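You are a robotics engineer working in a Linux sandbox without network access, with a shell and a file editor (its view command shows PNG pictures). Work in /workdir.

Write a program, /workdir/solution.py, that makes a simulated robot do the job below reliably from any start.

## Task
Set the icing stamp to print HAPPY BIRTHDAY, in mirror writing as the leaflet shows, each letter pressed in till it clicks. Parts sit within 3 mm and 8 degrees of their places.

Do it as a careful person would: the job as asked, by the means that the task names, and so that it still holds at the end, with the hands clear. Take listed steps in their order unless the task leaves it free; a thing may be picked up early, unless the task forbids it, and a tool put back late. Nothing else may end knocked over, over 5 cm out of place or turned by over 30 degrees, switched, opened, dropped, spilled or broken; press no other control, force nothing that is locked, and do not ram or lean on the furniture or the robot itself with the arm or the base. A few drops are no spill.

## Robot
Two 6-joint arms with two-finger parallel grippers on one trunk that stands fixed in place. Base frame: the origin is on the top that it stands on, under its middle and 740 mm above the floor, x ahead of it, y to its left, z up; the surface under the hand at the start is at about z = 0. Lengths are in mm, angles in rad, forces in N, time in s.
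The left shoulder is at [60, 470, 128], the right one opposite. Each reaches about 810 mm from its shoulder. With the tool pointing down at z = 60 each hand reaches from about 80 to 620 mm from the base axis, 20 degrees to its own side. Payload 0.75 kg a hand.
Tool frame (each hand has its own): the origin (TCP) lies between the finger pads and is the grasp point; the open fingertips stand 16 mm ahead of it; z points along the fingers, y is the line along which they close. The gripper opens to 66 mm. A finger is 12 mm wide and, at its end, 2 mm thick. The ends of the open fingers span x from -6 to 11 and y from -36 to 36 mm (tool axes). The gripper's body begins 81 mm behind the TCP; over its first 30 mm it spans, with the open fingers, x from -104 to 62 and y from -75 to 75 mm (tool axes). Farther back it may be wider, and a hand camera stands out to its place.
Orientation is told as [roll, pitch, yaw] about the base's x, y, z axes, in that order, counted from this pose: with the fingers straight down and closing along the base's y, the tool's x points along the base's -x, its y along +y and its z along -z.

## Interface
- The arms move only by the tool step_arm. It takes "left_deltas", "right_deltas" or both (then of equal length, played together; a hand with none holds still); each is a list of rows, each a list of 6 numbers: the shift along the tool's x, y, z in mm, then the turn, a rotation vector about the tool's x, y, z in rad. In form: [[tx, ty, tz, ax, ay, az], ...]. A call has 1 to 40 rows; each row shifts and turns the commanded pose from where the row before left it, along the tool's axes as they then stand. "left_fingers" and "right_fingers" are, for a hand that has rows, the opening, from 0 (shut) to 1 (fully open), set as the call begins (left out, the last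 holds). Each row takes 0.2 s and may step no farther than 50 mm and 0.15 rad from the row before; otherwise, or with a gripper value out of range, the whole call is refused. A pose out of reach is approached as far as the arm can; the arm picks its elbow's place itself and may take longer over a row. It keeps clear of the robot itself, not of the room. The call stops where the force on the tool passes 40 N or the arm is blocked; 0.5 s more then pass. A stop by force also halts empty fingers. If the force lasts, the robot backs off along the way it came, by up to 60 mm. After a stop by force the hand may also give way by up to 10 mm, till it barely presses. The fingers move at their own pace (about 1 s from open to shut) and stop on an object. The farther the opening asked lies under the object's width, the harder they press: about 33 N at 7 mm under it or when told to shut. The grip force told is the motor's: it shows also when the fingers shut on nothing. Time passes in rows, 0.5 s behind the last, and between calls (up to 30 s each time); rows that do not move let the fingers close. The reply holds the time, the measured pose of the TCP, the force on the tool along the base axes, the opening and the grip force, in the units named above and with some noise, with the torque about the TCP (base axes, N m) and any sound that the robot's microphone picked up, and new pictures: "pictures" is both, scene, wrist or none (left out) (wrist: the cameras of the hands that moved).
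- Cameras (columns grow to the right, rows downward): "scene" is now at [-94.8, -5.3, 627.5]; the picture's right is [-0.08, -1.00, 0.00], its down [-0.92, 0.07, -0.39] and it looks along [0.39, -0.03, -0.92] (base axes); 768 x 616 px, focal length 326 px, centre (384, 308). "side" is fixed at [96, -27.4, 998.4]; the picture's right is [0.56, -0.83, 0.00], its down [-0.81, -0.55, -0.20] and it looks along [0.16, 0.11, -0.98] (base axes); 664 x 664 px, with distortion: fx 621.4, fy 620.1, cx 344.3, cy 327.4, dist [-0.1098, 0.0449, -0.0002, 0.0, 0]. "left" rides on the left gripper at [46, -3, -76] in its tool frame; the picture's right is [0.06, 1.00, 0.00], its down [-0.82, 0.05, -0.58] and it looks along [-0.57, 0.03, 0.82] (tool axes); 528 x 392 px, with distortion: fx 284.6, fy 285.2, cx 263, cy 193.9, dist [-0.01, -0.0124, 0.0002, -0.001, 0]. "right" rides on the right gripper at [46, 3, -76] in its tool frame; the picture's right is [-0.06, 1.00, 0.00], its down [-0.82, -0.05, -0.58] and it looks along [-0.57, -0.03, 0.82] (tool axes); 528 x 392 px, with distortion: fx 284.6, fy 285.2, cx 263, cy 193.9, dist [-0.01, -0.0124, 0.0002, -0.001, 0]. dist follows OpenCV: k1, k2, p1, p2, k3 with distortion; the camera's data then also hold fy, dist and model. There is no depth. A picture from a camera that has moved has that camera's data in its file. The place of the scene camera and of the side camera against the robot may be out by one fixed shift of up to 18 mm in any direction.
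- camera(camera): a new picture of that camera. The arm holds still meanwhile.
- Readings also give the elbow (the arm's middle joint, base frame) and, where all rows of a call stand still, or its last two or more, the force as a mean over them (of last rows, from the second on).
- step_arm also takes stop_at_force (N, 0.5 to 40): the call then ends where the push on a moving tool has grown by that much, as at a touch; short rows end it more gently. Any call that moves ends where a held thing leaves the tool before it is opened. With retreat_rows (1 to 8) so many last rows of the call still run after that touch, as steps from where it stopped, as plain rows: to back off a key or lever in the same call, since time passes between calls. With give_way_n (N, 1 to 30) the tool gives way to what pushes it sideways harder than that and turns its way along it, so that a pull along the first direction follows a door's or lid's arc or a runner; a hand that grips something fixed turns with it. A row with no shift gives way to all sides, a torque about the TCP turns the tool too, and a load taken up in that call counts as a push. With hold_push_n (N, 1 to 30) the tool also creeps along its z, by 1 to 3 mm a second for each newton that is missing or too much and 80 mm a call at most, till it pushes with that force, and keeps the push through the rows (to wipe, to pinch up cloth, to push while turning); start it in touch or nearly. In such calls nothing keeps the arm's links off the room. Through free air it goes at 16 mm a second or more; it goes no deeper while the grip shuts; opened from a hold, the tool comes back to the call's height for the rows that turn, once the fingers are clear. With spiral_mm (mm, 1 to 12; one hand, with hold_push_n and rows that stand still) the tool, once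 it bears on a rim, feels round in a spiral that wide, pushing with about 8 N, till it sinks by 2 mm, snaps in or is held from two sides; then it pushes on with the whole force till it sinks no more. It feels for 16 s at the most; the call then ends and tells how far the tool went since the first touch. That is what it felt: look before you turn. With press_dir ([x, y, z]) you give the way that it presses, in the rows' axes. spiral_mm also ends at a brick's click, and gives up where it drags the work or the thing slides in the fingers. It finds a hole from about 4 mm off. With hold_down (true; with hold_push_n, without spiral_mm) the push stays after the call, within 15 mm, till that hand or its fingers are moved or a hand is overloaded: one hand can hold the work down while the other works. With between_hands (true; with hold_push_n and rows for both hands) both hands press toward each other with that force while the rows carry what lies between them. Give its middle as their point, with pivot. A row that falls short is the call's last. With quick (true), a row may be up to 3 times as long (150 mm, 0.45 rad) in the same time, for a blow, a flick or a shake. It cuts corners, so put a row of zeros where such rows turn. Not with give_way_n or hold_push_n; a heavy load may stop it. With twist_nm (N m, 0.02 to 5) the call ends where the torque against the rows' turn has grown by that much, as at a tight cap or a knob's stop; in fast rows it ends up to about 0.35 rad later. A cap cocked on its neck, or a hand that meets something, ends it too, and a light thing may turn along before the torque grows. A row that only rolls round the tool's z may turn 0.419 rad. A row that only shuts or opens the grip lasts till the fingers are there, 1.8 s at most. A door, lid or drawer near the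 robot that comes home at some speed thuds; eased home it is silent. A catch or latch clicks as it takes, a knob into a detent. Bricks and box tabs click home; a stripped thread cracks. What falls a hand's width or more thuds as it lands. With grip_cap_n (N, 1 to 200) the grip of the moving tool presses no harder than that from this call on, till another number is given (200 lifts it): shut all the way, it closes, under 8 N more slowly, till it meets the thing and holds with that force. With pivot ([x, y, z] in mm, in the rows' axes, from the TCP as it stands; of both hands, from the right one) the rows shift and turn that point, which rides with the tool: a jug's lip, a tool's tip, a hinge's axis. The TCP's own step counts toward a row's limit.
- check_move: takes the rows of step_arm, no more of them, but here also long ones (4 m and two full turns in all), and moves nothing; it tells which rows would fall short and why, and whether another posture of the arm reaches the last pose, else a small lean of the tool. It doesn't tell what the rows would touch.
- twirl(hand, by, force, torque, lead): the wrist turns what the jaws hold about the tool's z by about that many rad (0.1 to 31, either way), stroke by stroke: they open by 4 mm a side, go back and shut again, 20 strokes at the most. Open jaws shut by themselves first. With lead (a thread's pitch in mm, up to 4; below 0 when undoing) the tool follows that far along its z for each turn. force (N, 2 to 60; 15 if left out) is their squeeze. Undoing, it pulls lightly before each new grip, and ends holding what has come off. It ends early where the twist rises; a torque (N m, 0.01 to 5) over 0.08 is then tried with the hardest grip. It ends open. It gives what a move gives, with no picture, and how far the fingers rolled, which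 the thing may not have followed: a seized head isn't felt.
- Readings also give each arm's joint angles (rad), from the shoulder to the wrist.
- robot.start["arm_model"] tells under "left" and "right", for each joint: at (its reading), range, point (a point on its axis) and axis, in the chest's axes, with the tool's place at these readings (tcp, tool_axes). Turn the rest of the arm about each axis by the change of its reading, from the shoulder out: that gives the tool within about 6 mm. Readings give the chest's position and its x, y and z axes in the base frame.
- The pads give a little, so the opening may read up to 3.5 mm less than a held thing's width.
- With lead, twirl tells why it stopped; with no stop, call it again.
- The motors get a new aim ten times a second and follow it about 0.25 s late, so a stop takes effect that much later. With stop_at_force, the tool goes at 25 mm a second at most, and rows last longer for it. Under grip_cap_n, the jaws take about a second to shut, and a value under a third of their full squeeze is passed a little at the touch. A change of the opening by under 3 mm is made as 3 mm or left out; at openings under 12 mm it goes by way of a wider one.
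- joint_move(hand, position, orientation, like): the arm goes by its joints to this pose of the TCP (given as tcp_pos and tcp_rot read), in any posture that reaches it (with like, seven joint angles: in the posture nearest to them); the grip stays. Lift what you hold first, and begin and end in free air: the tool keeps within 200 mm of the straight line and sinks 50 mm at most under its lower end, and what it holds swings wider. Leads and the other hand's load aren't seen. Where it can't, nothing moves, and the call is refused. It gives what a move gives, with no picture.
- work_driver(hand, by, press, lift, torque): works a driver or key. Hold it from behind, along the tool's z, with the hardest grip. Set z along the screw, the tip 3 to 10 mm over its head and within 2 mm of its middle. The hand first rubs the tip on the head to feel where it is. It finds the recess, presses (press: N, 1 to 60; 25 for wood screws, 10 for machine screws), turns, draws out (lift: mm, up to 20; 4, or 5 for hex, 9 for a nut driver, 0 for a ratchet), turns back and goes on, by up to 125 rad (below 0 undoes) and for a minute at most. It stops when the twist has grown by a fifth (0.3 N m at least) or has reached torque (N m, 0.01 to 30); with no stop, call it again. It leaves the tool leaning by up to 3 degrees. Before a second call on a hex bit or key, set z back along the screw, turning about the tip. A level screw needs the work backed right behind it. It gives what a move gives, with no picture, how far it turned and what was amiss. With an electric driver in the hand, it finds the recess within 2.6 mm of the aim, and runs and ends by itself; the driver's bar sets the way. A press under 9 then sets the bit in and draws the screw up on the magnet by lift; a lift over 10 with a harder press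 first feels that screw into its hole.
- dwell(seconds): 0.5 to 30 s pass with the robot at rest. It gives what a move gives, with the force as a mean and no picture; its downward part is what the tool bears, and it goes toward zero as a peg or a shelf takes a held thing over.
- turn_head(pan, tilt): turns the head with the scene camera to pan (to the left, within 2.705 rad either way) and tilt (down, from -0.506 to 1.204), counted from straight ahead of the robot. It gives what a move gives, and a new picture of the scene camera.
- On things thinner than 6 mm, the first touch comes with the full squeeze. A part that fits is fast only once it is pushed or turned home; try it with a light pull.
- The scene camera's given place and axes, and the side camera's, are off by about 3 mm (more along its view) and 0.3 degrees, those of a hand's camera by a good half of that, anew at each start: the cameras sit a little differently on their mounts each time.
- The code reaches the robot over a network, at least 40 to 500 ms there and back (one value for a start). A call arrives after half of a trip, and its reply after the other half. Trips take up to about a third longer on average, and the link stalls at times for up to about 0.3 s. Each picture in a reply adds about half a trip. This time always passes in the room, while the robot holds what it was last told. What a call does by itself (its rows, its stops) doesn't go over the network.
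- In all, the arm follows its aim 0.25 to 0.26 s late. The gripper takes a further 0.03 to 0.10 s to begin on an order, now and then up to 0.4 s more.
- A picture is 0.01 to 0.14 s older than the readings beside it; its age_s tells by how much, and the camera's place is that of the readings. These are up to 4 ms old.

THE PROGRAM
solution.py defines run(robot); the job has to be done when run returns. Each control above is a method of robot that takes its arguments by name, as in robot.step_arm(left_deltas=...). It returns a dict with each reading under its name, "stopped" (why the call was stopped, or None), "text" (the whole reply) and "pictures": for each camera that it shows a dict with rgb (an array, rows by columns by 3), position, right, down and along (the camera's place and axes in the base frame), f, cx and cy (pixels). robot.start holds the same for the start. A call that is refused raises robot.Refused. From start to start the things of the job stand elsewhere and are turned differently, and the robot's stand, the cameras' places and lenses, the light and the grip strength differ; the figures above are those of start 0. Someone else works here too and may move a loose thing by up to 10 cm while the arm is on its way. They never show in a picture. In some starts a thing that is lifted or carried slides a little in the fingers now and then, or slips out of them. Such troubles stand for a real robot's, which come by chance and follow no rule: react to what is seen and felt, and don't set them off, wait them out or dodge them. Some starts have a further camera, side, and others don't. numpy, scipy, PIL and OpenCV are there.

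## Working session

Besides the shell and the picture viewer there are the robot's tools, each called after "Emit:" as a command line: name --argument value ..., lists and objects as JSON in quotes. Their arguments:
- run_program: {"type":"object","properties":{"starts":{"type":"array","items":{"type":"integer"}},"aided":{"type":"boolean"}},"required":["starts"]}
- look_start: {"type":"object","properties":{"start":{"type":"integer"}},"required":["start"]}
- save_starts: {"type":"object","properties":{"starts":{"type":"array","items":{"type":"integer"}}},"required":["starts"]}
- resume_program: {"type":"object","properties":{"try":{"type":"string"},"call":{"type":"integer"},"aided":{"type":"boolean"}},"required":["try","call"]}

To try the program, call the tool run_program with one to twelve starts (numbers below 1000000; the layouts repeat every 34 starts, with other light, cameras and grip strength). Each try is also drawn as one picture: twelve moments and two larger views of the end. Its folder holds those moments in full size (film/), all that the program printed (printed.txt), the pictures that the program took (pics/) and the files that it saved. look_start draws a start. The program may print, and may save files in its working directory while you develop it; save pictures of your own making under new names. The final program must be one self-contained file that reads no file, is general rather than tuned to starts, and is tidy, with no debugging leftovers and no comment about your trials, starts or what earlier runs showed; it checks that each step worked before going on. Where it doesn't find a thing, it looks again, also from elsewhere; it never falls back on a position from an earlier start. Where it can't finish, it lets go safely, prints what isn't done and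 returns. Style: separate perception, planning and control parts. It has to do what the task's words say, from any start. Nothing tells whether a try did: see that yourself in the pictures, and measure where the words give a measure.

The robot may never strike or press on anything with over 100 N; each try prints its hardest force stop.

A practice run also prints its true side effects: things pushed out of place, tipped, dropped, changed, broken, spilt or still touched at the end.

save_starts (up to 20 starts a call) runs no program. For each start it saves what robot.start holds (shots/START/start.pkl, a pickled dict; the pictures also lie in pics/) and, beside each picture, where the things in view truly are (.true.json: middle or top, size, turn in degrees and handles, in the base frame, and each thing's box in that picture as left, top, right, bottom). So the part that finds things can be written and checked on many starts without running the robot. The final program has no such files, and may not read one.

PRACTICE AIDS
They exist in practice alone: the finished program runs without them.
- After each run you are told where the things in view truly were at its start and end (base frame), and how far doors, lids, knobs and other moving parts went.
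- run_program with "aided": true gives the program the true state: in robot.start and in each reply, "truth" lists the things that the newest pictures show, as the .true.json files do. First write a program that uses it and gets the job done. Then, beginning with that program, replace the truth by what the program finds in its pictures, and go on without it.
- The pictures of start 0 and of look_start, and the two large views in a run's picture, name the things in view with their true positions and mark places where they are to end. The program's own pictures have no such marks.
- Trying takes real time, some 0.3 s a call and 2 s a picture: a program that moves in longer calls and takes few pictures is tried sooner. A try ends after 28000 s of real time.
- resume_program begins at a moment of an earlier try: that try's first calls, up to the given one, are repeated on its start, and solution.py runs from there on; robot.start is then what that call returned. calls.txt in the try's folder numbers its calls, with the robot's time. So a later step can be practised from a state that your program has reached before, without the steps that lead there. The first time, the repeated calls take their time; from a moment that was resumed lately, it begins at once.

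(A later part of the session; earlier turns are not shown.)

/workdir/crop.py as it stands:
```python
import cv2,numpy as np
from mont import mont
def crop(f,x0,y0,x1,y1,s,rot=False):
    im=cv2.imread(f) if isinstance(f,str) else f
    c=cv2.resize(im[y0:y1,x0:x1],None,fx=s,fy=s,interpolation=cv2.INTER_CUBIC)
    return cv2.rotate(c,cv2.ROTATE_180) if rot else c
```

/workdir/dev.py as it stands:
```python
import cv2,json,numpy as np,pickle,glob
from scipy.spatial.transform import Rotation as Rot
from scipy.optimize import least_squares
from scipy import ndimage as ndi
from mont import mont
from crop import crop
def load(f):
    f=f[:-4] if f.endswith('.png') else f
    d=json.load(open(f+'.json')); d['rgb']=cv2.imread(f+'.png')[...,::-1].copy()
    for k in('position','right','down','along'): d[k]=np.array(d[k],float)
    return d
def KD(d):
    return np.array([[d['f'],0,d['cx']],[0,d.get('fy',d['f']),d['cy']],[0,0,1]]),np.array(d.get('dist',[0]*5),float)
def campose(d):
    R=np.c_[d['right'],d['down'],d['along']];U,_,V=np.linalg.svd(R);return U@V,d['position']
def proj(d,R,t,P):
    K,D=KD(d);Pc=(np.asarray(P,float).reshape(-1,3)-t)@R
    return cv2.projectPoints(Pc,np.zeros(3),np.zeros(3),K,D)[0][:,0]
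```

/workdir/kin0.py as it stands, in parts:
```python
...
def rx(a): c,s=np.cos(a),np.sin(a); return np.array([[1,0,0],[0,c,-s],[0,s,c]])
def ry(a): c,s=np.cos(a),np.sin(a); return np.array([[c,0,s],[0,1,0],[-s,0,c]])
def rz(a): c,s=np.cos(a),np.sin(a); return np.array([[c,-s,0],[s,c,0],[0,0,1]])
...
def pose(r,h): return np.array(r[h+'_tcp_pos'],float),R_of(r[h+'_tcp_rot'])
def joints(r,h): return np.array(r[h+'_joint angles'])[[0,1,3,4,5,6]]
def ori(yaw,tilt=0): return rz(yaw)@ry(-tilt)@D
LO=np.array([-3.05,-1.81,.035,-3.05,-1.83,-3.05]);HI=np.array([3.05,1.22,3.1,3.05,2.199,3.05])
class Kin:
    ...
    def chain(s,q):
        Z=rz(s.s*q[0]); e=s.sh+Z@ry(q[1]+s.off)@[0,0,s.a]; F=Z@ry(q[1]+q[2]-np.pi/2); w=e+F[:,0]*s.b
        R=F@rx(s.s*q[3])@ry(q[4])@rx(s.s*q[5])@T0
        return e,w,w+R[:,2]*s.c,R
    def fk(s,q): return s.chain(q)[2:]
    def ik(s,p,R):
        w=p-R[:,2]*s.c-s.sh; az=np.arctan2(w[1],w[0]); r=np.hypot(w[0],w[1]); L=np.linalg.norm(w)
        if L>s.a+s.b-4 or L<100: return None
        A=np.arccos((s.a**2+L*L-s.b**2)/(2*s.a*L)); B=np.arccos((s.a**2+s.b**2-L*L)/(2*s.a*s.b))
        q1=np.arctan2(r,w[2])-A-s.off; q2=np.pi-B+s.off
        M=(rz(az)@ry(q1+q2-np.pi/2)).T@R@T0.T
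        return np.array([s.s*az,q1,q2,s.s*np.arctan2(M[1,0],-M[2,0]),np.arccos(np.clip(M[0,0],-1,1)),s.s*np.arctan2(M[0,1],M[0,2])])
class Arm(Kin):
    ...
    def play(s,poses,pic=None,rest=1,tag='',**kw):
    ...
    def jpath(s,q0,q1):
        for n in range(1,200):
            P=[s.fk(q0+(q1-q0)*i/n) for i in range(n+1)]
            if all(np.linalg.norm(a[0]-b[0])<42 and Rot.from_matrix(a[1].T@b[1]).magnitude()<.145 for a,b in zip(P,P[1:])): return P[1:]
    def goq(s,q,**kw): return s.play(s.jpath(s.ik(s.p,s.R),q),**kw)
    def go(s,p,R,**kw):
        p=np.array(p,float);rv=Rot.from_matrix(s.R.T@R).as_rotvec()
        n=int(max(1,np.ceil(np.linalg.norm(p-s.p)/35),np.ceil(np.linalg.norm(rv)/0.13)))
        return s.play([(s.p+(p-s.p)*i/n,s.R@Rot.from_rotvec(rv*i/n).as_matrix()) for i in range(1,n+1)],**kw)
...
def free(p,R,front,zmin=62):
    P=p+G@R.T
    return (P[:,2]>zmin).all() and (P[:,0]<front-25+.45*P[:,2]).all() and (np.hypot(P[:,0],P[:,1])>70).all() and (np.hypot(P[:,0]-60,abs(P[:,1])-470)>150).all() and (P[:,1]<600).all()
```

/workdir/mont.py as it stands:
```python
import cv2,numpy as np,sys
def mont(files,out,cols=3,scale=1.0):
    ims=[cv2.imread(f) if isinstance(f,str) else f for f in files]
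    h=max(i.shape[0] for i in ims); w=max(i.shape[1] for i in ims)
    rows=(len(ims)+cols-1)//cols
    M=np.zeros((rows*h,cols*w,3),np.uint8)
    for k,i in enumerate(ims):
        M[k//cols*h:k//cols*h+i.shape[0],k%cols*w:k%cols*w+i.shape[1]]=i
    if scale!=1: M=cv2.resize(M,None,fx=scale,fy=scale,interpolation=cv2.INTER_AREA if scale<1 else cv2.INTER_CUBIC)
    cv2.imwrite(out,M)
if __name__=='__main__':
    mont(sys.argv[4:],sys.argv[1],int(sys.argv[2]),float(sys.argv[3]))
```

Emit:
run_program --starts '[0,3,10,29]' --aided true

```text
start 0: the program crashed; ended at 0 s after 0 calls; force stops 0; side effects: none; picture: runs/005_start0/film.png
truly, at the start (base frame, mm): icing stamp middle [315.0, 150.0, 17.0], turned -90.0 degrees; h-letter tile middle [422.0, 138.0, 8.0], turned -113.0 degrees; a-letter tile middle [238.0, 197.0, 8.0], turned -21.0 degrees; p-letter tile middle [227.0, 133.0, 8.0], turned -55.0 degrees; p-letter tile middle [140.0, 167.0, 8.0], turned 77.0 degrees; y-letter tile middle [401.0, -169.0, 8.0], turned -96.0 degrees; b-letter tile middle [235.0, -95.0, 8.0], turned -127.0 degrees; i-letter tile middle [107.0, -17.0, 8.0], turned 27.0 degrees; r-letter tile middle [277.0, 312.0, 8.0], turned 118.0 degrees; t-letter tile middle [151.0, 88.0, 8.0], turned -27.0 degrees; h-letter tile middle [301.0, -135.0, 8.0], turned -53.0 degrees; d-letter tile middle [410.0, 314.0, 8.0], turned -9.0 degrees; a-letter tile middle [447.0, 240.0, 8.0], turned 75.0 degrees; y-letter tile middle [441.0, -31.0, 8.0], turned 18.0 degrees; v-letter tile middle [227.0, 0.0, 11.0], turned 93.0 degrees; l-letter tile middle [354.0, -54.0, 11.0], turned -97.0 degrees
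truly, at the end (base frame, mm): icing stamp middle [315.0, 150.0, 17.0], turned -90.0 degrees; h-letter tile middle [422.0, 138.0, 8.0], turned -113.0 degrees; a-letter tile middle [238.0, 197.0, 8.0], turned -21.0 degrees; p-letter tile middle [227.0, 133.0, 8.0], turned -55.0 degrees; p-letter tile middle [140.0, 167.0, 8.0], turned 77.0 degrees; y-letter tile middle [401.0, -169.0, 8.0], turned -96.0 degrees; b-letter tile middle [235.0, -95.0, 8.0], turned -127.0 degrees; i-letter tile middle [107.0, -17.0, 8.0], turned 27.0 degrees; r-letter tile middle [277.0, 312.0, 8.0], turned 118.0 degrees; t-letter tile middle [151.0, 88.0, 8.0], turned -27.0 degrees; h-letter tile middle [301.0, -135.0, 8.0], turned -53.0 degrees; d-letter tile middle [410.0, 314.0, 8.0], turned -9.0 degrees; a-letter tile middle [447.0, 240.0, 8.0], turned 75.0 degrees; y-letter tile middle [441.0, -31.0, 8.0], turned 18.0 degrees; v-letter tile middle [227.0, 0.0, 11.0], turned 93.0 degrees; l-letter tile middle [354.0, -54.0, 11.0], turned -97.0 degrees
Traceback (most recent call last):
  File "solution.py", line 66, in run
    print(L.ik(L.p,L.R)-joints(robot.start,'left'),Rr.ik(Rr.p,Rr.R)-joints(robot.start,'right'))
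                                                   ~~~~~~~~~~~~~~~~^~~~~~~~~~~~~~~~~~~~~~~~~~~~
TypeError: unsupported operand type(s) for -: 'NoneType' and 'float'

start 3: the program ran to its end; ended at 141 s after 44 calls; force stops 0; side effects: none; picture: runs/005_start3/film.png
truly, at the start (base frame, mm): icing stamp middle [138.0, 209.0, 17.0], turned 28.0 degrees; h-letter tile middle [268.0, 330.0, 8.0], turned 113.0 degrees; a-letter tile middle [285.0, 271.0, 8.0], turned -174.0 degrees; p-letter tile middle [445.0, -27.0, 8.0], turned -8.0 degrees; p-letter tile middle [347.0, 39.0, 8.0], turned 54.0 degrees; y-letter tile middle [133.0, 64.0, 8.0], turned -82.0 degrees; b-letter tile middle [342.0, 163.0, 8.0], turned 20.0 degrees; i-letter tile middle [324.0, 110.0, 8.0], turned 8.0 degrees; r-letter tile middle [238.0, 39.0, 8.0], turned -65.0 degrees; t-letter tile middle [390.0, 210.0, 8.0], turned 100.0 degrees; h-letter tile middle [273.0, -60.0, 8.0], turned -151.0 degrees; d-letter tile middle [247.0, 501.0, 8.0], turned -120.0 degrees; a-letter tile middle [336.0, 307.0, 8.0], turned -153.0 degrees; y-letter tile middle [101.0, -20.0, 8.0], turned -21.0 degrees; leaflet middle [539.0, -410.0, 133.0], turned -90.0 degrees; roller handle middle [285.0, -410.0, 103.0], turned -90.0 degrees
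truly, at the end (base frame, mm): icing stamp middle [138.0, 209.0, 17.0], turned 28.0 degrees; h-letter tile middle [268.0, 330.0, 8.0], turned 113.0 degrees; a-letter tile middle [285.0, 271.0, 8.0], turned -174.0 degrees; p-letter tile middle [445.0, -27.0, 8.0], turned -8.0 degrees; p-letter tile middle [347.0, 39.0, 8.0], turned 54.0 degrees; y-letter tile middle [133.0, 64.0, 8.0], turned -82.0 degrees; b-letter tile middle [342.0, 163.0, 8.0], turned 20.0 degrees; i-letter tile middle [324.0, 110.0, 8.0], turned 8.0 degrees; r-letter tile middle [238.0, 39.0, 8.0], turned -65.0 degrees; t-letter tile middle [390.0, 210.0, 8.0], turned 100.0 degrees; h-letter tile middle [273.0, -60.0, 8.0], turned -151.0 degrees; d-letter tile middle [247.0, 501.0, 8.0], turned -120.0 degrees; a-letter tile middle [336.0, 307.0, 8.0], turned -153.0 degrees; y-letter tile middle [101.0, -20.0, 8.0], turned -21.0 degrees; v-letter tile middle [177.0, 50.0, 11.0], turned 93.0 degrees; l-letter tile middle [304.0, -4.0, 11.0], turned -97.0 degrees
[-0.00075817 -0.0008509   0.00130605  0.00039074 -0.00192975  0.00033502] [ 6.12684206e-05  1.75951687e-03  2.25410477e-04 -1.25085626e-04
  6.07356644e-04  1.07234819e-03]
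left [ -0.   7.  -8. -14.   5.  11.] [0.2, -1.5, 3.6]
left [  5.   1.   4. -19.  -5.  11.] [-2.2, 2.4, 0.6]
left [  7.   9.  -3. -17.  -2.   8.] [3.2, -4.9, 0.8]
left back 1 [  5.  -3.  16. -11.  -6.  10.]
left back -1 [  3.  11.  -1. -17.   0.   6.]
left [ -4.   2.  20. -14.  -7.  -2.] [-0.4, 5.9, -2.0]
left [  8.  -1.  -2. -18.  -4.  17.] [-2.0, 0.2, 0.4]
left [ -1.  13.  14. -14.  -0.   5.] [-0.3, 0.3, -4.6]
left [ -5.   6.  14. -10.  -3.  -3.] [-0.8, 8.3, -0.4]
left [  2.  20.  -1. -21.   4.  17.] [1.0, -7.1, 1.9]
left [  3.   9.  15. -18.  -5.  12.] [-3.5, 8.0, -2.0]
left back 1 [ -2.   5.  15. -16.  -5.   1.]
left back -1 [ -4.  31.  -4. -23.   0.  -2.]
left [  2.  11.  -4. -16.  -4.  -2.] [4.4, -4.2, -0.3]
left [ -6.   5.  13. -12.  -2.  -4.] [-1.6, 7.8, -1.2]
left [  5.  14.   2. -15.  -6.  -6.] [2.6, -7.2, 1.1]
left [ -7.   7.  11. -11.  -0.   9.] [-1.1, 6.1, 0.1]
left [ -2.  16.   0. -12.   5.   9.] [0.8, -6.9, 0.7]
left [  8.   3.  17. -14.  -1.   4.] [-2.0, 5.9, -1.5]
left [  5.   4.   6. -20.  -2.   5.] [-4.2, 5.8, -1.0]
left [ -2.   8.   4. -12.   5.  11.] [-2.3, 3.9, -0.2]
left [ -7.  21.   2. -21.  -7.  -0.] [3.3, -6.9, -2.3]
left [  3.  18.   1. -17.  -5.  -2.] [2.1, -6.1, 0.7]
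left [  1.  -1.  11. -15.  -8.   8.] [-5.5, 4.8, -2.0]
left [ -5.   7.   6. -17.  -4.  -1.] [-4.1, 7.6, -1.2]
left [ -4.  17.   3. -16.  -4.  10.] [3.6, -7.6, 0.8]
left [ -4.   6.  14. -17.  -1.   1.] [-0.9, 6.4, -1.2]
left [  1.  10.   1. -15.  -4.  -4.] [3.5, -4.8, 1.9]
left [ -1.   4.  24. -10.  -3.   4.] [2.8, 5.7, -1.8]
left [  2.   5.  19. -18.  -6.  -4.] [-1.4, 6.6, -3.3]
right [  5.   2.  17. -32.  -2.  18.] [-5.8, -13.2, -0.3]
right [  0.  32.   3. -21.   2.   0.] [3.6, 13.4, 1.1]
right [  8.   9.  12. -24.   2.  -5.] [-7.1, -17.1, -4.4]
right back 1 [  6.  10.   6. -19.   1.   9.]
right back -1 [  1.  40. -13. -23.   8.  -3.]
right [ -4.  38.  -9. -22.  11.  14.] [2.9, 15.7, -0.4]
right [ -6.  15.  12. -13.  -3. -11.] [0.8, -1.2, 0.8]
right [  5.  33. -13. -33.   2.  20.] [6.4, 13.5, -2.4]
right [ -3.  14.  -1. -16.   9.  -2.] [-7.2, -17.2, -2.9]
right [ -1.   6.  22. -17.  -2.  -6.] [-2.7, -19.5, -2.9]
wall 69.5767412185669

start 10: the program ran to its end; ended at 140 s after 44 calls; force stops 0; side effects: none; picture: runs/005_start10/film.png
truly, at the start (base frame, mm): icing stamp middle [255.0, 163.0, 17.0], turned -92.0 degrees; h-letter tile middle [336.0, 175.0, 8.0], turned 77.0 degrees; a-letter tile middle [173.0, 223.0, 8.0], turned -125.0 degrees; p-letter tile middle [332.0, 65.0, 8.0], turned -26.0 degrees; p-letter tile middle [354.0, 252.0, 8.0], turned -10.0 degrees; y-letter tile middle [121.0, -65.0, 8.0], turned -117.0 degrees; b-letter tile middle [252.0, 298.0, 8.0], turned -178.0 degrees; i-letter tile middle [282.0, -139.0, 8.0], turned 18.0 degrees; r-letter tile middle [60.0, 283.0, 8.0], turned -36.0 degrees; t-letter tile middle [355.0, 302.0, 8.0], turned -22.0 degrees; h-letter tile middle [73.0, 139.0,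 8.0], turned 142.0 degrees; d-letter tile middle [134.0, 124.0, 8.0], turned -92.0 degrees; a-letter tile middle [144.0, 308.0, 8.0], turned 39.0 degrees; y-letter tile middle [89.0, 8.0, 8.0], turned -110.0 degrees; leaflet middle [539.0, -460.0, 133.0], turned -90.0 degrees; roller handle middle [285.0, -460.0, 103.0], turned -90.0 degrees
truly, at the end (base frame, mm): icing stamp middle [255.0, 163.0, 17.0], turned -92.0 degrees; h-letter tile middle [336.0, 175.0, 8.0], turned 77.0 degrees; a-letter tile middle [173.0, 223.0, 8.0], turned -125.0 degrees; p-letter tile middle [332.0, 65.0, 8.0], turned -26.0 degrees; p-letter tile middle [354.0, 252.0, 8.0], turned -10.0 degrees; y-letter tile middle [121.0, -65.0, 8.0], turned -117.0 degrees; b-letter tile middle [252.0, 298.0, 8.0], turned -178.0 degrees; i-letter tile middle [282.0, -139.0, 8.0], turned 18.0 degrees; r-letter tile middle [60.0, 283.0, 8.0], turned -36.0 degrees; t-letter tile middle [355.0, 302.0, 8.0], turned -22.0 degrees; h-letter tile middle [73.0, 139.0, 8.0], turned 142.0 degrees; d-letter tile middle [134.0, 124.0, 8.0], turned -92.0 degrees; a-letter tile middle [144.0, 308.0, 8.0], turned 39.0 degrees; y-letter tile middle [89.0, 8.0, 8.0], turned -110.0 degrees; l-letter tile middle [304.0, -54.0, 11.0], turned -97.0 degrees; v-letter tile middle [177.0, 0.0, 11.0], turned 93.0 degrees
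[ 0.00036224 -0.00128138  0.00114362  0.00059445 -0.00125039  0.00251597] [-2.65660446e-04  7.15270727e-04 -1.25927312e-03  9.97139916e-05
  1.13642109e-03 -2.74440312e-04]
left [ -9.  -9.  -6.  -5.   7. -17.] [0.1, -3.1, 3.0]
left [  3.   9. -12.  -9.   9.   6.] [1.1, -8.1, 1.8]
left [ 1. -2.  8. -4. -0.  4.] [-6.3, 8.7, -1.8]
left back 1 [ 3. -2.  6. -3.  2.  9.]
left back -1 [ -9.  26. -20.  -4.   9. -12.]
left [ 7. -4. 11. -9. -3.  7.] [-8.0, 7.4, -1.3]
left [  6.  19. -11.  -8.   1.  -7.] [7.1, -7.0, 0.1]
left [-3.  1. 11. -6.  1. -7.] [-3.3, 8.1, -3.2]
left [  6.  10. -10. -15.   4.  17.] [5.1, -7.3, 0.0]
left [ 4.  2.  2. -7.  6.  6.] [-8.5, 4.7, -0.7]
left [-5. 18.  6. -3.  5.  3.] [0.8, -2.0, -3.3]
left back 1 [-2. -3. 15. -2. -3.  0.]
left back -1 [-5. 22. -8. -7.  4. -9.]
left [ -9.  18. -12.  -4.   9. -10.] [5.6, -8.3, 0.6]
left [  6.   5.   3. -12.   5.   8.] [-6.3, 9.3, -2.6]
left [  2.  23. -16.  -9.   4.  -8.] [8.6, -5.2, -0.9]
left [-5.  2.  9. -2. -1. -7.] [-4.8, 9.2, -0.9]
left [  4.  22.  -9.  -8.  -1. -10.] [5.4, -8.0, -0.6]
left [-2.  2.  9. -6.  3. -6.] [-1.1, 9.9, -1.7]
left [  3.  22. -11.  -6.   4.   3.] [3.9, -10.0, 0.0]
left [-2. 15. -6. -9.  3. 10.] [3.2, -8.5, 1.3]
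left [-6. -5. 10. -5.  3. -9.] [-2.0, 8.0, -1.3]
left [  3.   5.   5.  -7.   3. -10.] [-6.9, 14.3, -1.8]
left [  2.  26. -17.  -8.   7.   4.] [9.6, -9.8, -0.9]
left [-10.  14.  -4.   2.   1. -18.] [6.5, -7.3, 0.2]
left [ 4. -0.  8. -5.  0.  7.] [-7.4, 9.8, -0.9]
left [-5. 19. -1. -7. -6. -8.] [5.1, -9.6, -0.6]
left [  3.  21. -12.  -5.   5.  -7.] [5.1, -9.0, 0.7]
left [ 4.  2.  1. -9.  6.  7.] [-9.4, 7.1, -1.5]
left [-5.  9. -8. -6. 10. -3.] [-11.6, 12.8, -2.5]
right [  2.  18.   2. -19.  17.  -1.] [-1.6, -15.8, -0.3]
right [  4.  37.   8. -15.   8.   3.] [-1.2, -4.6, -5.8]
right [ -0.  30.   5. -20.  -2.  11.] [1.0, 14.5, 3.5]
right back 1 [  4.   7.  15. -14.   4.   7.]
right back -1 [  9.  26.  10. -25.   0.  -0.]
right [  4.   6.   7. -26.  -1.  -0.] [-9.2, -14.3, -2.1]
right [ -1.  27.   1. -17.   2.  -4.] [7.8, 12.9, 1.2]
right [  0.   6.  30. -17.  -9.  -2.] [-0.8, -18.2, -1.4]
right [  4.  18.   0. -38.   7.  28.] [3.0, 10.7, 0.3]
right [  5.  14.  -9. -21.  10.  -0.] [-12.1, -18.5, -5.4]
wall 70.4648642539978

start 29: the program crashed; ended at 0 s after 0 calls; force stops 0; side effects: none; picture: runs/005_start29/film.png
truly, at the start (base frame, mm): icing stamp middle [231.0, 137.0, 17.0], turned 8.0 degrees; h-letter tile middle [441.0, 239.0, 8.0], turned 30.0 degrees; a-letter tile middle [359.0, 455.0, 8.0], turned -83.0 degrees; p-letter tile middle [396.0, 32.0, 8.0], turned -164.0 degrees; p-letter tile middle [386.0, 140.0, 8.0], turned 86.0 degrees; y-letter tile middle [433.0, -148.0, 8.0], turned -56.0 degrees; b-letter tile middle [197.0, -41.0, 8.0], turned 168.0 degrees; i-letter tile middle [329.0, 250.0, 8.0], turned 136.0 degrees; r-letter tile middle [422.0, 370.0, 8.0], turned -154.0 degrees; t-letter tile middle [349.0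, 388.0, 8.0], turned -99.0 degrees; h-letter tile middle [380.0, 277.0, 8.0], turned 103.0 degrees; d-letter tile middle [192.0, 288.0, 8.0], turned -90.0 degrees; a-letter tile middle [376.0, 222.0, 8.0], turned -138.0 degrees; y-letter tile middle [70.0, 136.0, 8.0], turned -155.0 degrees; v-letter tile middle [227.0, 0.0, 11.0], turned 93.0 degrees; l-letter tile middle [354.0, -54.0, 11.0], turned -97.0 degrees
truly, at the end (base frame, mm): icing stamp middle [231.0, 137.0, 17.0], turned 8.0 degrees; h-letter tile middle [441.0, 239.0, 8.0], turned 30.0 degrees; a-letter tile middle [359.0, 455.0, 8.0], turned -83.0 degrees; p-letter tile middle [396.0, 32.0, 8.0], turned -164.0 degrees; p-letter tile middle [386.0, 140.0, 8.0], turned 86.0 degrees; y-letter tile middle [433.0, -148.0, 8.0], turned -56.0 degrees; b-letter tile middle [197.0, -41.0, 8.0], turned 168.0 degrees; i-letter tile middle [329.0, 250.0, 8.0], turned 136.0 degrees; r-letter tile middle [422.0, 370.0, 8.0], turned -154.0 degrees; t-letter tile middle [349.0, 388.0, 8.0], turned -99.0 degrees; h-letter tile middle [380.0, 277.0, 8.0], turned 103.0 degrees; d-letter tile middle [192.0, 288.0, 8.0], turned -90.0 degrees; a-letter tile middle [376.0, 222.0, 8.0], turned -138.0 degrees; y-letter tile middle [70.0, 136.0, 8.0], turned -155.0 degrees; v-letter tile middle [227.0, 0.0, 11.0], turned 93.0 degrees; l-letter tile middle [354.0, -54.0, 11.0], turned -97.0 degrees
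Traceback (most recent call last):
  File "solution.py", line 66, in run
    print(L.ik(L.p,L.R)-joints(robot.start,'left'),Rr.ik(Rr.p,Rr.R)-joints(robot.start,'right'))
                                                   ~~~~~~~~~~~~~~~~^~~~~~~~~~~~~~~~~~~~~~~~~~~~
TypeError: unsupported operand type(s) for -: 'NoneType' and 'float'
```

```bash
cd /workdir; ls runs; tail -n1 runs/*/printed.txt
```

```text
002_start1
004_start0
005_start0
005_start10
005_start29
005_start3
==> runs/004_start0/printed.txt <==
right t 87.9 cmd [ 250. -200.  330.] err [-3.4 -3.1  3.5] [ 0.9 -0.7 -0. ] F [0.4, 0.4, 4.3] q [0.531, -0.473, 0.0, 1.934, 0.808, 1.225, -1.15] None

==> runs/005_start0/printed.txt <==
TypeError: unsupported operand type(s) for -: 'NoneType' and 'float'

==> runs/005_start10/printed.txt <==
wall 70.4648642539978

==> runs/005_start29/printed.txt <==
TypeError: unsupported operand type(s) for -: 'NoneType' and 'float'

==> runs/005_start3/printed.txt <==
wall 69.5767412185669
```

```bash
cd /workdir; cat > s1.py <<'E'
from dev import *
from kin0 import *
class View:
    def __init__(s,pic,R=None,t=None):
        s.rgb=pic['rgb'].astype(np.float32);s.K,s.D=KD(pic)
        s.R,s.t=campose(pic) if R is None else (R,t)
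        s.h,s.w=s.rgb.shape[:2]
    def pix(s,C):
        z=np.maximum(C[...,2],1e-3);x=C[...,0]/z;y=C[...,1]/z;r=np.minimum(x*x+y*y,2.5);k1,k2,p1,p2,_=s.D
        g=1+r*(k1+k2*r)
        return np.stack([(x*g+2*p1*x*y+p2*(r+2*x*x))*s.K[0,0]+s.K[0,2],(y*g+2*p2*x*y+p1*(r+2*y*y))*s.K[1,1]+s.K[1,2]],-1)
    def project(s,P): return s.pix((P-s.t)@s.R)
def samp(im,p):
    p=p.astype(np.float32);sh=p.shape[:-1];p=p.reshape(-1,sh[-1],2)
    o=cv2.remap(im,p[...,0],p[...,1],cv2.INTER_LINEAR,borderMode=cv2.BORDER_CONSTANT,borderValue=0)
    return o.reshape(sh+im.shape[2:])
SOCK=np.array([[((n-1)/2-i)*23,v] for n,v in((5,24),(8,-24)) for i in range(n)])
MO=np.array([18.1,21.5])/2
def mouth():
    X=[];N=[]
    for c in SOCK:
        for ax in(0,1):
            for sg in(1,-1):
                for f in np.linspace(-.72,.72,5):
                    p=np.zeros(3);p[ax]=sg*MO[ax];p[1-ax]=f*MO[1-ax];p[:2]+=c;p[2]=33;n=np.zeros(3);n[ax]=sg;X.append(p);N.append(n)
    return np.array(X),np.array(N)
MX,MN=mouth()
def pinkmask(rgb):
    f=cv2.GaussianBlur(rgb,(0,0),.8);r,g,b=f[...,0],f[...,1],f[...,2]
    return ((r-g>.17*r+6)&(b-g>-.03*r)).astype(np.float32)
def coarse(v,c,yaws,rad=30,zs=(33,)):
    pk=pinkmask(v.rgb);g=np.log(v.rgb[...,1]+10)
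    known=(v.rgb.max(2)>75).astype(np.float32)
    H=115+rad;a=np.arange(-H,H+1.);best=None
    b=np.arange(-115,116.)
    for z in zs:
        P=np.stack([*np.meshgrid(c[0]+a,c[1]+a),np.full((len(a),)*2,z)],-1);px=v.project(P)
        m=samp(pk,px);G=samp(g,px);k=samp(known,px)
        mi=(cv2.erode(m,np.ones((3,3)))>.9).astype(np.float32)
        F=np.clip((G-cv2.GaussianBlur(G*mi,(0,0),3)/(cv2.GaussianBlur(mi,(0,0),3)+1e-3))/.08,-1,1)*mi
        F2=m-(1-m)*k
        for yaw in yaws:
            x,y=np.meshgrid(b,b);u=x*np.cos(yaw)+y*np.sin(yaw);w=-x*np.sin(yaw)+y*np.cos(yaw)
            d=np.min([np.maximum(abs(u-s[0])-MO[0],abs(w-s[1])-MO[1]) for s in SOCK],0)
            T=(((d>0)&(d<2.5))*1.-((d<0)&(d>-3))).astype(np.float32)
            T2=((abs(u)<96)&(abs(w)<40)).astype(np.float32)
            S=cv2.matchTemplate(F,T,cv2.TM_CCORR)+.4*cv2.matchTemplate(F2,T2,cv2.TM_CCORR)
            _,mx,_,loc=cv2.minMaxLoc(S)
            if best is None or mx>best[0]: best=(mx,np.array([c[0]+loc[0]-rad,c[1]+loc[1]-rad,z-33]),yaw)
    return best
def refine(v,R,t,rads=(5,4,3,3,2,2,2),sig=(.06,15)):
    g=cv2.GaussianBlur(np.log(v.rgb[...,1]+10),(0,0),.7);m=cv2.erode(pinkmask(v.rgb),np.ones((2,2)))
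    R0,t0=R,t;piv=np.array([0,0,33.]);c=R@piv+t;c0=c.copy()
    for rad in rads:
        X=(MX-piv)@R.T;N=MN@R.T;p=v.project(X+c);tt=v.project(X+c+np.cross(N,R[:,2])*.3)-p
        n=np.c_[tt[:,1],-tt[:,0]];n/=np.linalg.norm(n,axis=1)[:,None]+1e-9;n*=np.sign(((v.project(X+c+N*.3)-p)*n).sum(1))[:,None]
        s=np.arange(-rad,rad+.01,.25);Q=p[:,None]+s[:,None]*n[:,None]
        gr=np.gradient(samp(g,Q),axis=1)*4;k=gr.argmax(1)
        ok=(samp(m,Q).min(1)>.5)&(gr.max(1)>.025)&(k>0)&(k<len(s)-1)
        w0=np.minimum(gr.max(1)/.06,1)[ok];q=(p+s[k][:,None]*n)[ok];n=n[ok]
        for it in range(4):
            X=((MX-piv)@R.T)[ok];p=v.project(X+c);e=((q-p)*n).sum(1)
            J=np.stack([((v.project(X+c+d)-p)*n).sum(1)*100 for d in [np.cross(a,X)*.01*.01 for a in np.eye(3)]+list(np.eye(3)*.01)],1)*[100,100,100,1,1,1]
            w=w0/(1+(e/(.25*rad))**2)/.5**2
            Pr=np.diag([sig[0]**-2]*3+[sig[1]**-2]*3);A=J.T@(J*w[:,None])+Pr
            dx=np.linalg.solve(A,J.T@(w*e)-Pr@np.r_[Rot.from_matrix(R@R0.T).as_rotvec(),c-c0])
            R=Rot.from_rotvec(dx[:3]).as_matrix()@R;c=c+dx[3:]
    return R,c-R@piv,(abs(e)<.8).sum(),len(e),np.linalg.inv(A)
if __name__=='__main__':
  import sys
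  for run in sys.argv[1:]:
    LL,RL,T=pickle.load(open(f'runs/{run}/log.pkl','rb'))
    st=[t for t in T if t['name']=='icing stamp'][0];out=[];ims=[]
    for h,log in(('left',LL),('right',RL)):
        for p,Rc,r,tag in log:
            if tag!='stamp': continue
            v=View(r['pictures'][h])
            sc,c,yaw=coarse(v,st['centre'],np.radians(st['yaw']+np.arange(-9,9.1,1.5)),zs=(25,33,41))
            R,t,n,m,C=refine(v,rz(yaw),c)
            print(h,int(sc),n,m,np.degrees(Rot.from_matrix(R@rz(np.radians(st['yaw'])).T).as_rotvec()).round(1),(t-[*st['centre'][:2],0]).round(1),np.degrees(np.sqrt(np.diag(C))[:3]).round(2))
            out.append(dict(h=h,q=joints(r,h),cmd=(p,Rc),tool=pose(r,h),cam=(v.R,v.t),R=R,t=t,n=n,m=m,C=C))
            im=r['pictures'][h]['rgb'][...,::-1].copy()
            for q in v.project(MX@R.T+t): cv2.circle(im,tuple(q.round().astype(int)),1,(0,255,0),-1)
            ims.append(im)
    pickle.dump((out,st),open(f'runs/{run}/fit.pkl','wb'));mont(ims,f'v/{run}.png',7,.5)
E
time python3 s1.py 005_start3 005_start10 > v/o.txt; awk 'NR%3==0' v/o.txt
```

```text
left 8333 175 214 [ 0.5  3.  -1.3] [-5.6  8.4 -0.3] [0.18 0.19 0.07]
left 8993 160 227 [-0.5  2.5 -1.5] [ 0.6 12.   0.1] [0.25 0.15 0.05]
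left 6110 96 153 [1.8 2.3 0.4] [ 2.9 13.5  2.9] [0.12 0.08 0.08]
left 7942 134 217 [ 1.1  1.8 -1.2] [ 0.9 12.2  2.8] [0.15 0.13 0.1 ]
left 3759 62 80 [ 2.8 -2.4 -0.3] [ 5.4 13.7  7.8] [0.45 0.45 0.08]
left 7158 157 225 [ 3.9  1.9 -0.3] [ 2.4 18.6 -1.8] [0.31 0.23 0.06]
left 3625 59 69 [ 2.2  2.8 -0.8] [-1.3 10.5  5. ] [0.74 0.47 0.08]
left 7777 141 213 [ 0.6  2.3 -1.7] [-3.9  6.6  3.5] [0.14 0.16 0.06]
left 7165 151 190 [ 1.4  2.  -0.6] [ 1.6 13.7  1.9] [0.17 0.2  0.07]
left 9323 155 242 [ 3.   3.  -0.6] [ 0.4 15.3  1.1] [0.29 0.17 0.07]
right 8575 199 244 [-1.8  0.6  2.3] [  0.4 -12.3  -2.3] [0.23 0.24 0.07]
right 6926 122 171 [-0.6  0.3  0.6] [  1.4 -11.8  -8.4] [0.15 0.14 0.11]
right 6755 110 138 [-2.9  0.2  2.4] [  2.5 -26.7  -1.9] [0.19 0.17 0.16]
left 6298 152 196 [ 1.8  2.1 -1.8] [-1.6  9.8 -7.7] [0.12 0.13 0.08]
left 8018 166 202 [ 2.   3.  -1.1] [-5.2 13.   2.1] [0.11 0.23 0.05]
left 7510 155 205 [ 1.5  3.2 -2. ] [-3.1  8.  -2.2] [0.25 0.21 0.1 ]
left 8131 145 208 [ 0.4  2.5 -2.5] [-5.3 10.3  3.2] [0.16 0.21 0.09]
left 8562 170 233 [ 1.8  2.1 -1.6] [-1.4 10.5 -4.3] [0.15 0.16 0.07]
left 4811 89 112 [ 2.2  2.7 -1.5] [-2.3 13.2  2.4] [0.22 0.42 0.09]
left 8073 203 225 [ 2.   3.7 -1.1] [-4.9 12.1 -0.1] [0.15 0.22 0.04]
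left 7800 173 206 [ 1.8  5.3 -1.6] [-0.2 11.9  3.5] [0.11 0.15 0.06]
left 3488 59 77 [-0.9 -1.2 -1.7] [-1.5  7.7  0.7] [0.61 0.82 0.07]
left 7393 127 172 [ 0.1  3.  -2.5] [-5.3  8.5  4.3] [0.14 0.19 0.1 ]
right 7051 116 165 [-1.3  3.1 -3.4] [  4.8 -11.1  -5.5] [0.18 0.27 0.05]
right 9594 256 260 [-0.9  2.6 -2.8] [ -2.  -12.   -7.8] [0.29 0.33 0.07]
right 6754 114 160 [ 0.8  0.9 -2.6] [  8.7 -12.4  -6.3] [0.12 0.13 0.11]
real	0m23.169s
user	0m22.849s
sys	0m0.439s
```

```bash
cd /workdir; cat > s2.py <<'E'
from dev import *
from kin0 import *
import sys
np.set_printoptions(linewidth=200,suppress=True,precision=2)
def torque(K,q):
    e,w,p,R=K.chain(q);Z=rz(K.s*q[0]);F=Z@ry(q[1]+q[2]-np.pi/2);W=F@rx(K.s*q[3])
    ms=[(K.sh+(e-K.sh)*.68,.79,1),(e+F[:,0]*105,.32,2),(e+F[:,0]*250,.41,3),(w+R[:,2]*45,.115,4),(p+R@[-25,0,-100],.6,5)]
    ax=[(K.sh,np.array([0,0,K.s])),(K.sh,Z[:,1]),(e,Z[:,1]),(w,F[:,0]*K.s),(w,W[:,1]),(w,R[:,2]*K.s)]
    return np.array([sum(np.cross(c-o,[0,0,-m*9.81])@a for c,m,k in ms if k>=j)/1000 for j,(o,a) in enumerate(ax)])
for run in sys.argv[1:]:
  out,st=pickle.load(open(f'runs/{run}/fit.pkl','rb'))
  for h in('left',):
    K=Kin(h);O=[o for o in out if o['h']==h and o['n']>90]
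    for o in O:
        o['q']=K.ik(*o['tool']);o['tau']=torque(K,o['q']);o['e']=K.ik(*o['cmd'])-o['q']
    def res(z,mode,show=False):
        off=z[:6];mt=z[6:12];fl=z[12:18];bl=z[18:24];sp=z[24:27];be=z[27:33];out=[]
        Rs=rz(np.radians(st['yaw'])+sp[2]);ts=np.array([*st['centre'][:2],0])+[sp[0],sp[1],0]
        for o in O:
            p,R=K.fk(o['q']+off+fl*o['tau']+bl*np.tanh(o['tau']/.03)+be*o['e']);p=p+R@mt[3:];R=R@Rot.from_rotvec(mt[:3]).as_matrix()
            p0,R0=o['tool'];Q=R@R0.T
            Re=Q@o['R'];te=p+Q@(o['t']+o['R']@[0,0,33]-p0)
            out.append(np.r_[Rot.from_matrix(Re@Rs.T).as_rotvec()*57.3/.4,te-ts-[0,0,33]])
        out=np.array(out)
        if show: return out*[.4,.4,.4,1,1,1]
        sg=np.r_[[.1]*6,[.004]*3,[1.5]*3,[.05 if 'f' in mode else 1e-6]*6,[.05 if 'b' in mode else 1e-6]*6,.3,.3,.005,[3 if 'e' in mode else 1e-6]*6]
        return np.r_[out.ravel(),z/sg]
    for mode in('','f','fb','fbe'):
        s=least_squares(res,np.zeros(33),args=(mode,),loss='soft_l1',x_scale='jac');z=s.x;r=res(z,mode,True)
        print(run,h,mode,'rms',np.sqrt((r**2).mean(0)),'\n  off',np.degrees(z[:6]),'mount',np.degrees(z[6:9]),z[9:12],'flex',np.degrees(z[12:18]),'bl',np.degrees(z[18:24]),'e',z[27:])
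    print(np.c_[r,[o['tau'] for o in O]][:12])
E
python3 s2.py 005_start3 005_start10
```

```text
005_start3 left  rms [1.28 0.93 0.2  2.   1.03 0.84] 
  off [ 2.34  0.1   0.17 -1.52 -2.43  2.38] mount [-0.13 -0.33 -0.  ] [ 0.27 -0.22 -2.43] flex [-0.  0. -0.  0. -0.  0.] bl [ 0.  0.  0.  0. -0.  0.] e [-0.  0.  0. -0.  0. -0.]
005_start3 left f rms [1.26 0.88 0.22 1.97 0.96 0.82] 
  off [ 2.36 -0.21 -0.04 -1.54 -2.81  2.26] mount [-0.1  -0.21 -0.  ] [ 0.49 -0.13 -3.62] flex [ 0.    0.08  0.14 -0.32 -1.11  0.32] bl [-0. -0. -0.  0. -0.  0.] e [-0.  0.  0. -0.  0. -0.]
005_start3 left fb rms [1.24 0.88 0.21 1.97 0.96 0.83] 
  off [ 2.37 -0.15 -0.2  -1.55 -2.79  2.22] mount [-0.1 -0.2 -0. ] [ 0.42 -0.11 -3.56] flex [-0.    0.08  0.2  -0.31 -0.51  0.04] bl [-0.   -0.04 -0.05  0.01 -0.16  0.1 ] e [-0.  0.  0. -0. -0. -0.]
005_start3 left fbe rms [1.23 0.88 0.21 1.97 0.96 0.8 ] 
  off [ 2.34 -0.16 -0.33 -1.48 -2.87  2.21] mount [-0.09 -0.21 -0.  ] [ 0.44 -0.1  -3.7 ] flex [ 0.    0.09  0.27 -0.25 -0.58  0.03] bl [ 0.   -0.04 -0.08 -0.01 -0.18  0.08] e [-0.11  0.09  0.07 -0.03  0.05 -0.11]
[[-1.22 -1.3  -0.12 -0.21  0.41  0.27  0.    4.11  3.02  0.04 -0.05 -0.  ]
 [-0.2   0.36  0.17  0.33 -0.69  0.05  0.    4.07  2.77 -0.21 -0.28  0.  ]
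 [-0.42  0.76  0.13 -0.03 -0.14 -0.8   0.    2.38  3.25 -0.25  0.01 -0.  ]
 [-0.1   1.19 -0.03  0.24 -0.57 -0.5   0.    2.3   3.24 -0.25  0.01 -0.  ]
 [ 0.19  1.25 -0.01  0.07 -0.2  -0.8   0.    2.38  3.24 -0.25  0.01 -0.  ]
 [-2.5   0.68 -0.58 -0.47 -0.04  2.33  0.    3.1   3.24  0.13 -0.    0.  ]
 [ 0.15 -1.33  0.26  0.95  1.45  1.2   0.    3.58  2.88 -0.36 -0.26  0.01]
 [ 0.23  0.51 -0.21 -0.23  0.06  0.12  0.    3.47  3.11 -0.25 -0.15 -0.01]
 [-0.08  0.    0.16  0.49 -0.23 -0.95  0.    5.19  2.62  0.22 -0.38 -0.02]
 [ 2.76  1.07 -0.09 -0.55 -0.67  0.25  0.    2.99  3.35  0.2   0.11 -0.  ]
 [-0.13 -0.28 -0.01 -0.27  0.48 -0.7   0.    5.07  2.99 -0.11 -0.29  0.01]
 [-0.06 -0.37 -0.07 -0.06  0.32 -0.57  0.    5.06  3.   -0.11 -0.29  0.01]]
005_start10 left  rms [0.43 1.61 0.22 2.17 0.32 2.11] 
  off [ 1.48 -0.52  0.5  -1.42 -2.42  2.81] mount [-0.31 -0.04 -0.  ] [ 0.03  1.38 -0.76] flex [-0.  0. -0.  0. -0.  0.] bl [ 0. -0.  0.  0. -0.  0.] e [ 0.  0. -0.  0.  0.  0.]
005_start10 left f rms [0.44 1.62 0.21 2.14 0.27 2.17] 
  off [ 1.47 -0.86  0.6  -1.38 -2.31  2.81] mount [-0.33 -0.07 -0.  ] [-0.09  1.38 -0.33] flex [ 0.    0.05 -0.04  0.51  0.21  0.01] bl [-0. -0.  0.  0. -0.  0.] e [ 0.  0. -0.  0.  0. -0.]
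005_start10 left fb rms [0.44 1.62 0.21 2.12 0.27 2.17] 
  off [ 1.47 -0.66  0.42 -1.39 -2.32  2.88] mount [-0.35 -0.07 -0.  ] [-0.13  1.37 -0.31] flex [ 0.    0.04 -0.01  0.41  0.49  0.01] bl [ 0.   -0.17  0.1   0.03 -0.07  0.02] e [ 0.  0. -0.  0.  0. -0.]
005_start10 left fbe rms [0.43 1.62 0.2  2.15 0.27 2.18] 
  off [ 1.48 -0.64  0.61 -1.49 -2.3   2.84] mount [-0.34 -0.09 -0.  ] [-0.15  1.48 -0.22] flex [ 0.    0.04 -0.08  0.39  0.62  0.01] bl [-0.   -0.16  0.15  0.05 -0.08  0.01] e [ 0.16  0.01 -0.04  0.25 -0.02  0.02]
[[ -0.13   2.03  -0.02 -10.2    0.03   0.98   0.     3.78   2.91   0.44  -0.21   0.  ]
 [ -0.41   0.72  -0.47   0.02  -0.4   -1.12   0.     2.9    3.41   0.02   0.4   -0.01]
 [ -0.06  -0.2   -0.04   0.03   0.2    1.03   0.     5.69   3.15   0.04  -0.05   0.  ]
 [ -0.01   0.14  -0.03   0.22   0.14   0.73   0.     5.69   3.15   0.04  -0.05   0.  ]
 [  0.09  -0.23  -0.14   0.02  -0.36   1.61   0.     5.83   3.14   0.04  -0.05   0.  ]
 [ -0.16   0.33   0.27   0.1   -0.44  -0.37   0.     5.99   2.92  -0.19  -0.3   -0.  ]
 [ -0.37  -0.7    0.09  -0.58   0.14  -1.03   0.     4.61   3.21  -0.25  -0.04  -0.  ]
 [  0.14   1.07   0.    -0.11   0.14   0.62   0.     4.64   3.32   0.12   0.04   0.  ]
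 [ -0.29   0.05  -0.05  -1.05  -0.31  -0.62   0.     3.04   3.27  -0.26   0.19  -0.  ]
 [  0.23   0.12  -0.14  -0.25  -0.01  -0.28   0.     5.77   2.98  -0.36  -0.28   0.01]
 [  0.27  -0.04  -0.16   0.29   0.35   0.38   0.     5.62   3.15  -0.24  -0.19  -0.01]
 [ -0.21   0.2    0.16  -0.4    0.26  -1.51   0.     5.52   3.17  -0.24  -0.17  -0.01]]
```

```bash
cd /workdir; sed -i 's/L>s.a+s.b-4/L>s.a+s.b-.01/' kin0.py; cat > c2.py <<'E'
def run(robot):
    L=Arm(robot,'left');Rr=Arm(robot,'right')
    T=robot.start['truth']
    if isinstance(T,dict): T=T['things']
    Rr.go(Rr.p+[0,0,110],Rr.R)
    Rr.goq(Rr.ik(np.array([300,-400,330.]),ori(.3)))
    def ok(A,q): return q is not None and not((q<LO+.1).any() or (q>HI-.1).any() or q[4]<.25 or abs(q[3])>1.7)
    for A in (L,Rr):
      for t in T:
        if 'tile' not in t['name']: continue
        c=np.array(t['centre'],float)
        if (A is L)!=(c[1]>-40): continue
        for sg in (1,-1) if t['tilt'] else (1,):
          for tilt,d in ((.45,135),(.3,125),(.1,125),(-.2,150)) if t['tilt'] else ((-.4,150),):
            R=ori(np.radians(t['yaw']+90*sg),tilt)
            p=c-R@(np.array([46,0,-76])+d*np.array([-.25,0,.968]))
            q=A.ik(p,R)
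            if not ok(A,q) or not free(p,R,443,50): continue
            qa=A.ik(A.p+[0,0,60],A.R);qb=A.ik(p+[0,0,60],R)
            if qa is None or not ok(A,qb): continue
            path=A.jpath(A.ik(A.p,A.R),qa)+A.jpath(qa,qb)+A.jpath(qb,q)
            if not all(free(*x,443,48) for x in path): continue
            A.play(path,pic='wrist',tag=t);break
      A.go(A.p+[0,0,100],A.R)
      if A is L: L.goq(L.ik(np.array([260,480,330.]),ori(0)))
    Rr.goq(Rr.ik(np.array([250,-330,250.]),ori(np.pi/2,.95)))
    for yaw in (0,-np.pi/2):
        L.goq(L.ik(np.array([250,30,130.]),ori(yaw)))
        r=robot.camera(camera='right');L.log.append((L.p,L.R,r,'side'))
    L.goq(L.ik(np.array([200,60,130.]),ori(np.pi,0)))
    for w in (.7,.5,.4,.3,.15,0):
        r=L.play([(L.p,L.R)]*5,pic='wrist',tag='fingers',left_fingers=w);print(w,r['left_width'],r['left_grasp_force'])
    for A in (L,Rr):
        for e in A.log: e[2].pop('truth',None)
    pickle.dump((L.log,Rr.log,T),open('log.pkl','wb'))
E
cat kin0.py c2.py > solution.py
```

```text
(no output)
```

Emit:
run_program --starts '[0,10]' --aided true

```text
start 0: the program crashed; ended at 1 s after 1 calls; force stops 0; side effects: none; picture: runs/006_start0/film.png
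truly, at the start (base frame, mm): icing stamp middle [315.0, 150.0, 17.0], turned -90.0 degrees; h-letter tile middle [422.0, 138.0, 8.0], turned -113.0 degrees; a-letter tile middle [238.0, 197.0, 8.0], turned -21.0 degrees; p-letter tile middle [227.0, 133.0, 8.0], turned -55.0 degrees; p-letter tile middle [140.0, 167.0, 8.0], turned 77.0 degrees; y-letter tile middle [401.0, -169.0, 8.0], turned -96.0 degrees; b-letter tile middle [235.0, -95.0, 8.0], turned -127.0 degrees; i-letter tile middle [107.0, -17.0, 8.0], turned 27.0 degrees; r-letter tile middle [277.0, 312.0, 8.0], turned 118.0 degrees; t-letter tile middle [151.0, 88.0, 8.0], turned -27.0 degrees; h-letter tile middle [301.0, -135.0, 8.0], turned -53.0 degrees; d-letter tile middle [410.0, 314.0, 8.0], turned -9.0 degrees; a-letter tile middle [447.0, 240.0, 8.0], turned 75.0 degrees; y-letter tile middle [441.0, -31.0, 8.0], turned 18.0 degrees; v-letter tile middle [227.0, 0.0, 11.0], turned 93.0 degrees; l-letter tile middle [354.0, -54.0, 11.0], turned -97.0 degrees
truly, at the end (base frame, mm): icing stamp middle [315.0, 150.0, 17.0], turned -90.0 degrees; h-letter tile middle [422.0, 138.0, 8.0], turned -113.0 degrees; a-letter tile middle [238.0, 197.0, 8.0], turned -21.0 degrees; p-letter tile middle [227.0, 133.0, 8.0], turned -55.0 degrees; p-letter tile middle [140.0, 167.0, 8.0], turned 77.0 degrees; y-letter tile middle [401.0, -169.0, 8.0], turned -96.0 degrees; b-letter tile middle [235.0, -95.0, 8.0], turned -127.0 degrees; i-letter tile middle [107.0, -17.0, 8.0], turned 27.0 degrees; r-letter tile middle [277.0, 312.0, 8.0], turned 118.0 degrees; t-letter tile middle [151.0, 88.0, 8.0], turned -27.0 degrees; h-letter tile middle [301.0, -135.0, 8.0], turned -53.0 degrees; d-letter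 tile middle [410.0, 314.0, 8.0], turned -9.0 degrees; a-letter tile middle [447.0, 240.0, 8.0], turned 75.0 degrees; y-letter tile middle [441.0, -31.0, 8.0], turned 18.0 degrees; v-letter tile middle [227.0, 0.0, 11.0], turned 93.0 degrees; l-letter tile middle [354.0, -54.0, 11.0], turned -97.0 degrees
Traceback (most recent call last):
  File "solution.py", line 64, in run
    Rr.goq(Rr.ik(np.array([300,-400,330.]),ori(.3)))
    ~~~~~~^^^^^^^^^^^^^^^^^^^^^^^^^^^^^^^^^^^^^^^^^^
  File "solution.py", line 50, in goq
    def goq(s,q,**kw): return s.play(s.jpath(s.ik(s.p,s.R),q),**kw)
                                     ~~~~~~~^^^^^^^^^^^^^^^^^
  File "solution.py", line 48, in jpath
    P=[s.fk(q0+(q1-q0)*i/n) for i in range(n+1)]
                ~~^~~
TypeError: unsupported operand type(s) for -: 'float' and 'NoneType'

start 10: the program ran to its end; ended at 128 s after 34 calls; force stops 0; side effects: none; picture: runs/006_start10/film.png
truly, at the start (base frame, mm): icing stamp middle [255.0, 163.0, 17.0], turned -92.0 degrees; h-letter tile middle [336.0, 175.0, 8.0], turned 77.0 degrees; a-letter tile middle [173.0, 223.0, 8.0], turned -125.0 degrees; p-letter tile middle [332.0, 65.0, 8.0], turned -26.0 degrees; p-letter tile middle [354.0, 252.0, 8.0], turned -10.0 degrees; y-letter tile middle [121.0, -65.0, 8.0], turned -117.0 degrees; b-letter tile middle [252.0, 298.0, 8.0], turned -178.0 degrees; i-letter tile middle [282.0, -139.0, 8.0], turned 18.0 degrees; r-letter tile middle [60.0, 283.0, 8.0], turned -36.0 degrees; t-letter tile middle [355.0, 302.0, 8.0], turned -22.0 degrees; h-letter tile middle [73.0, 139.0, 8.0], turned 142.0 degrees; d-letter tile middle [134.0, 124.0, 8.0], turned -92.0 degrees; a-letter tile middle [144.0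, 308.0, 8.0], turned 39.0 degrees; y-letter tile middle [89.0, 8.0, 8.0], turned -110.0 degrees; leaflet middle [539.0, -460.0, 133.0], turned -90.0 degrees; roller handle middle [285.0, -460.0, 103.0], turned -90.0 degrees
truly, at the end (base frame, mm): icing stamp middle [255.0, 163.0, 17.0], turned -92.0 degrees; h-letter tile middle [336.0, 175.0, 8.0], turned 77.0 degrees; a-letter tile middle [173.0, 223.0, 8.0], turned -125.0 degrees; p-letter tile middle [332.0, 65.0, 8.0], turned -26.0 degrees; p-letter tile middle [354.0, 252.0, 8.0], turned -10.0 degrees; y-letter tile middle [121.0, -65.0, 8.0], turned -117.0 degrees; b-letter tile middle [252.0, 298.0, 8.0], turned -178.0 degrees; i-letter tile middle [282.0, -139.0, 8.0], turned 18.0 degrees; r-letter tile middle [60.0, 283.0, 8.0], turned -36.0 degrees; t-letter tile middle [355.0, 302.0, 8.0], turned -22.0 degrees; h-letter tile middle [73.0, 139.0, 8.0], turned 142.0 degrees; d-letter tile middle [134.0, 124.0, 8.0], turned -92.0 degrees; a-letter tile middle [144.0, 308.0, 8.0], turned 39.0 degrees; y-letter tile middle [89.0, 8.0, 8.0], turned -110.0 degrees; v-letter tile middle [177.0, 0.0, 11.0], turned 93.0 degrees; l-letter tile middle [304.0, -54.0, 11.0], turned -97.0 degrees
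0.7 46.0 0.1
0.5 33.0 0.1
0.4 26.0 0.0
0.3 20.0 0.0
0.15 9.9 0.1
0 0.0 23.5
```

```bash
cd /workdir; cat > t3.py <<'E'
from dev import *
LL,RL,T=pickle.load(open('runs/006_start10/log.pkl','rb'))
ims=[];o=[]
for h,log in(('left',LL),('right',RL)):
    for p,R,r,tag in log:
        if isinstance(tag,dict):
            im=crop(r['pictures'][h]['rgb'][...,::-1].copy(),180,50,340,210,2);cv2.putText(im,tag['name'][0],(5,20),0,.8,(0,0,0),2);ims.append(im)
        elif tag in('side','fingers'): o.append(list(r['pictures'].values())[0]['rgb'][...,::-1])
mont(ims,'v/a.png',6);mont(o,'v/b.png',4,.9)
E
python3 t3.py
```

```text
(no output)
```

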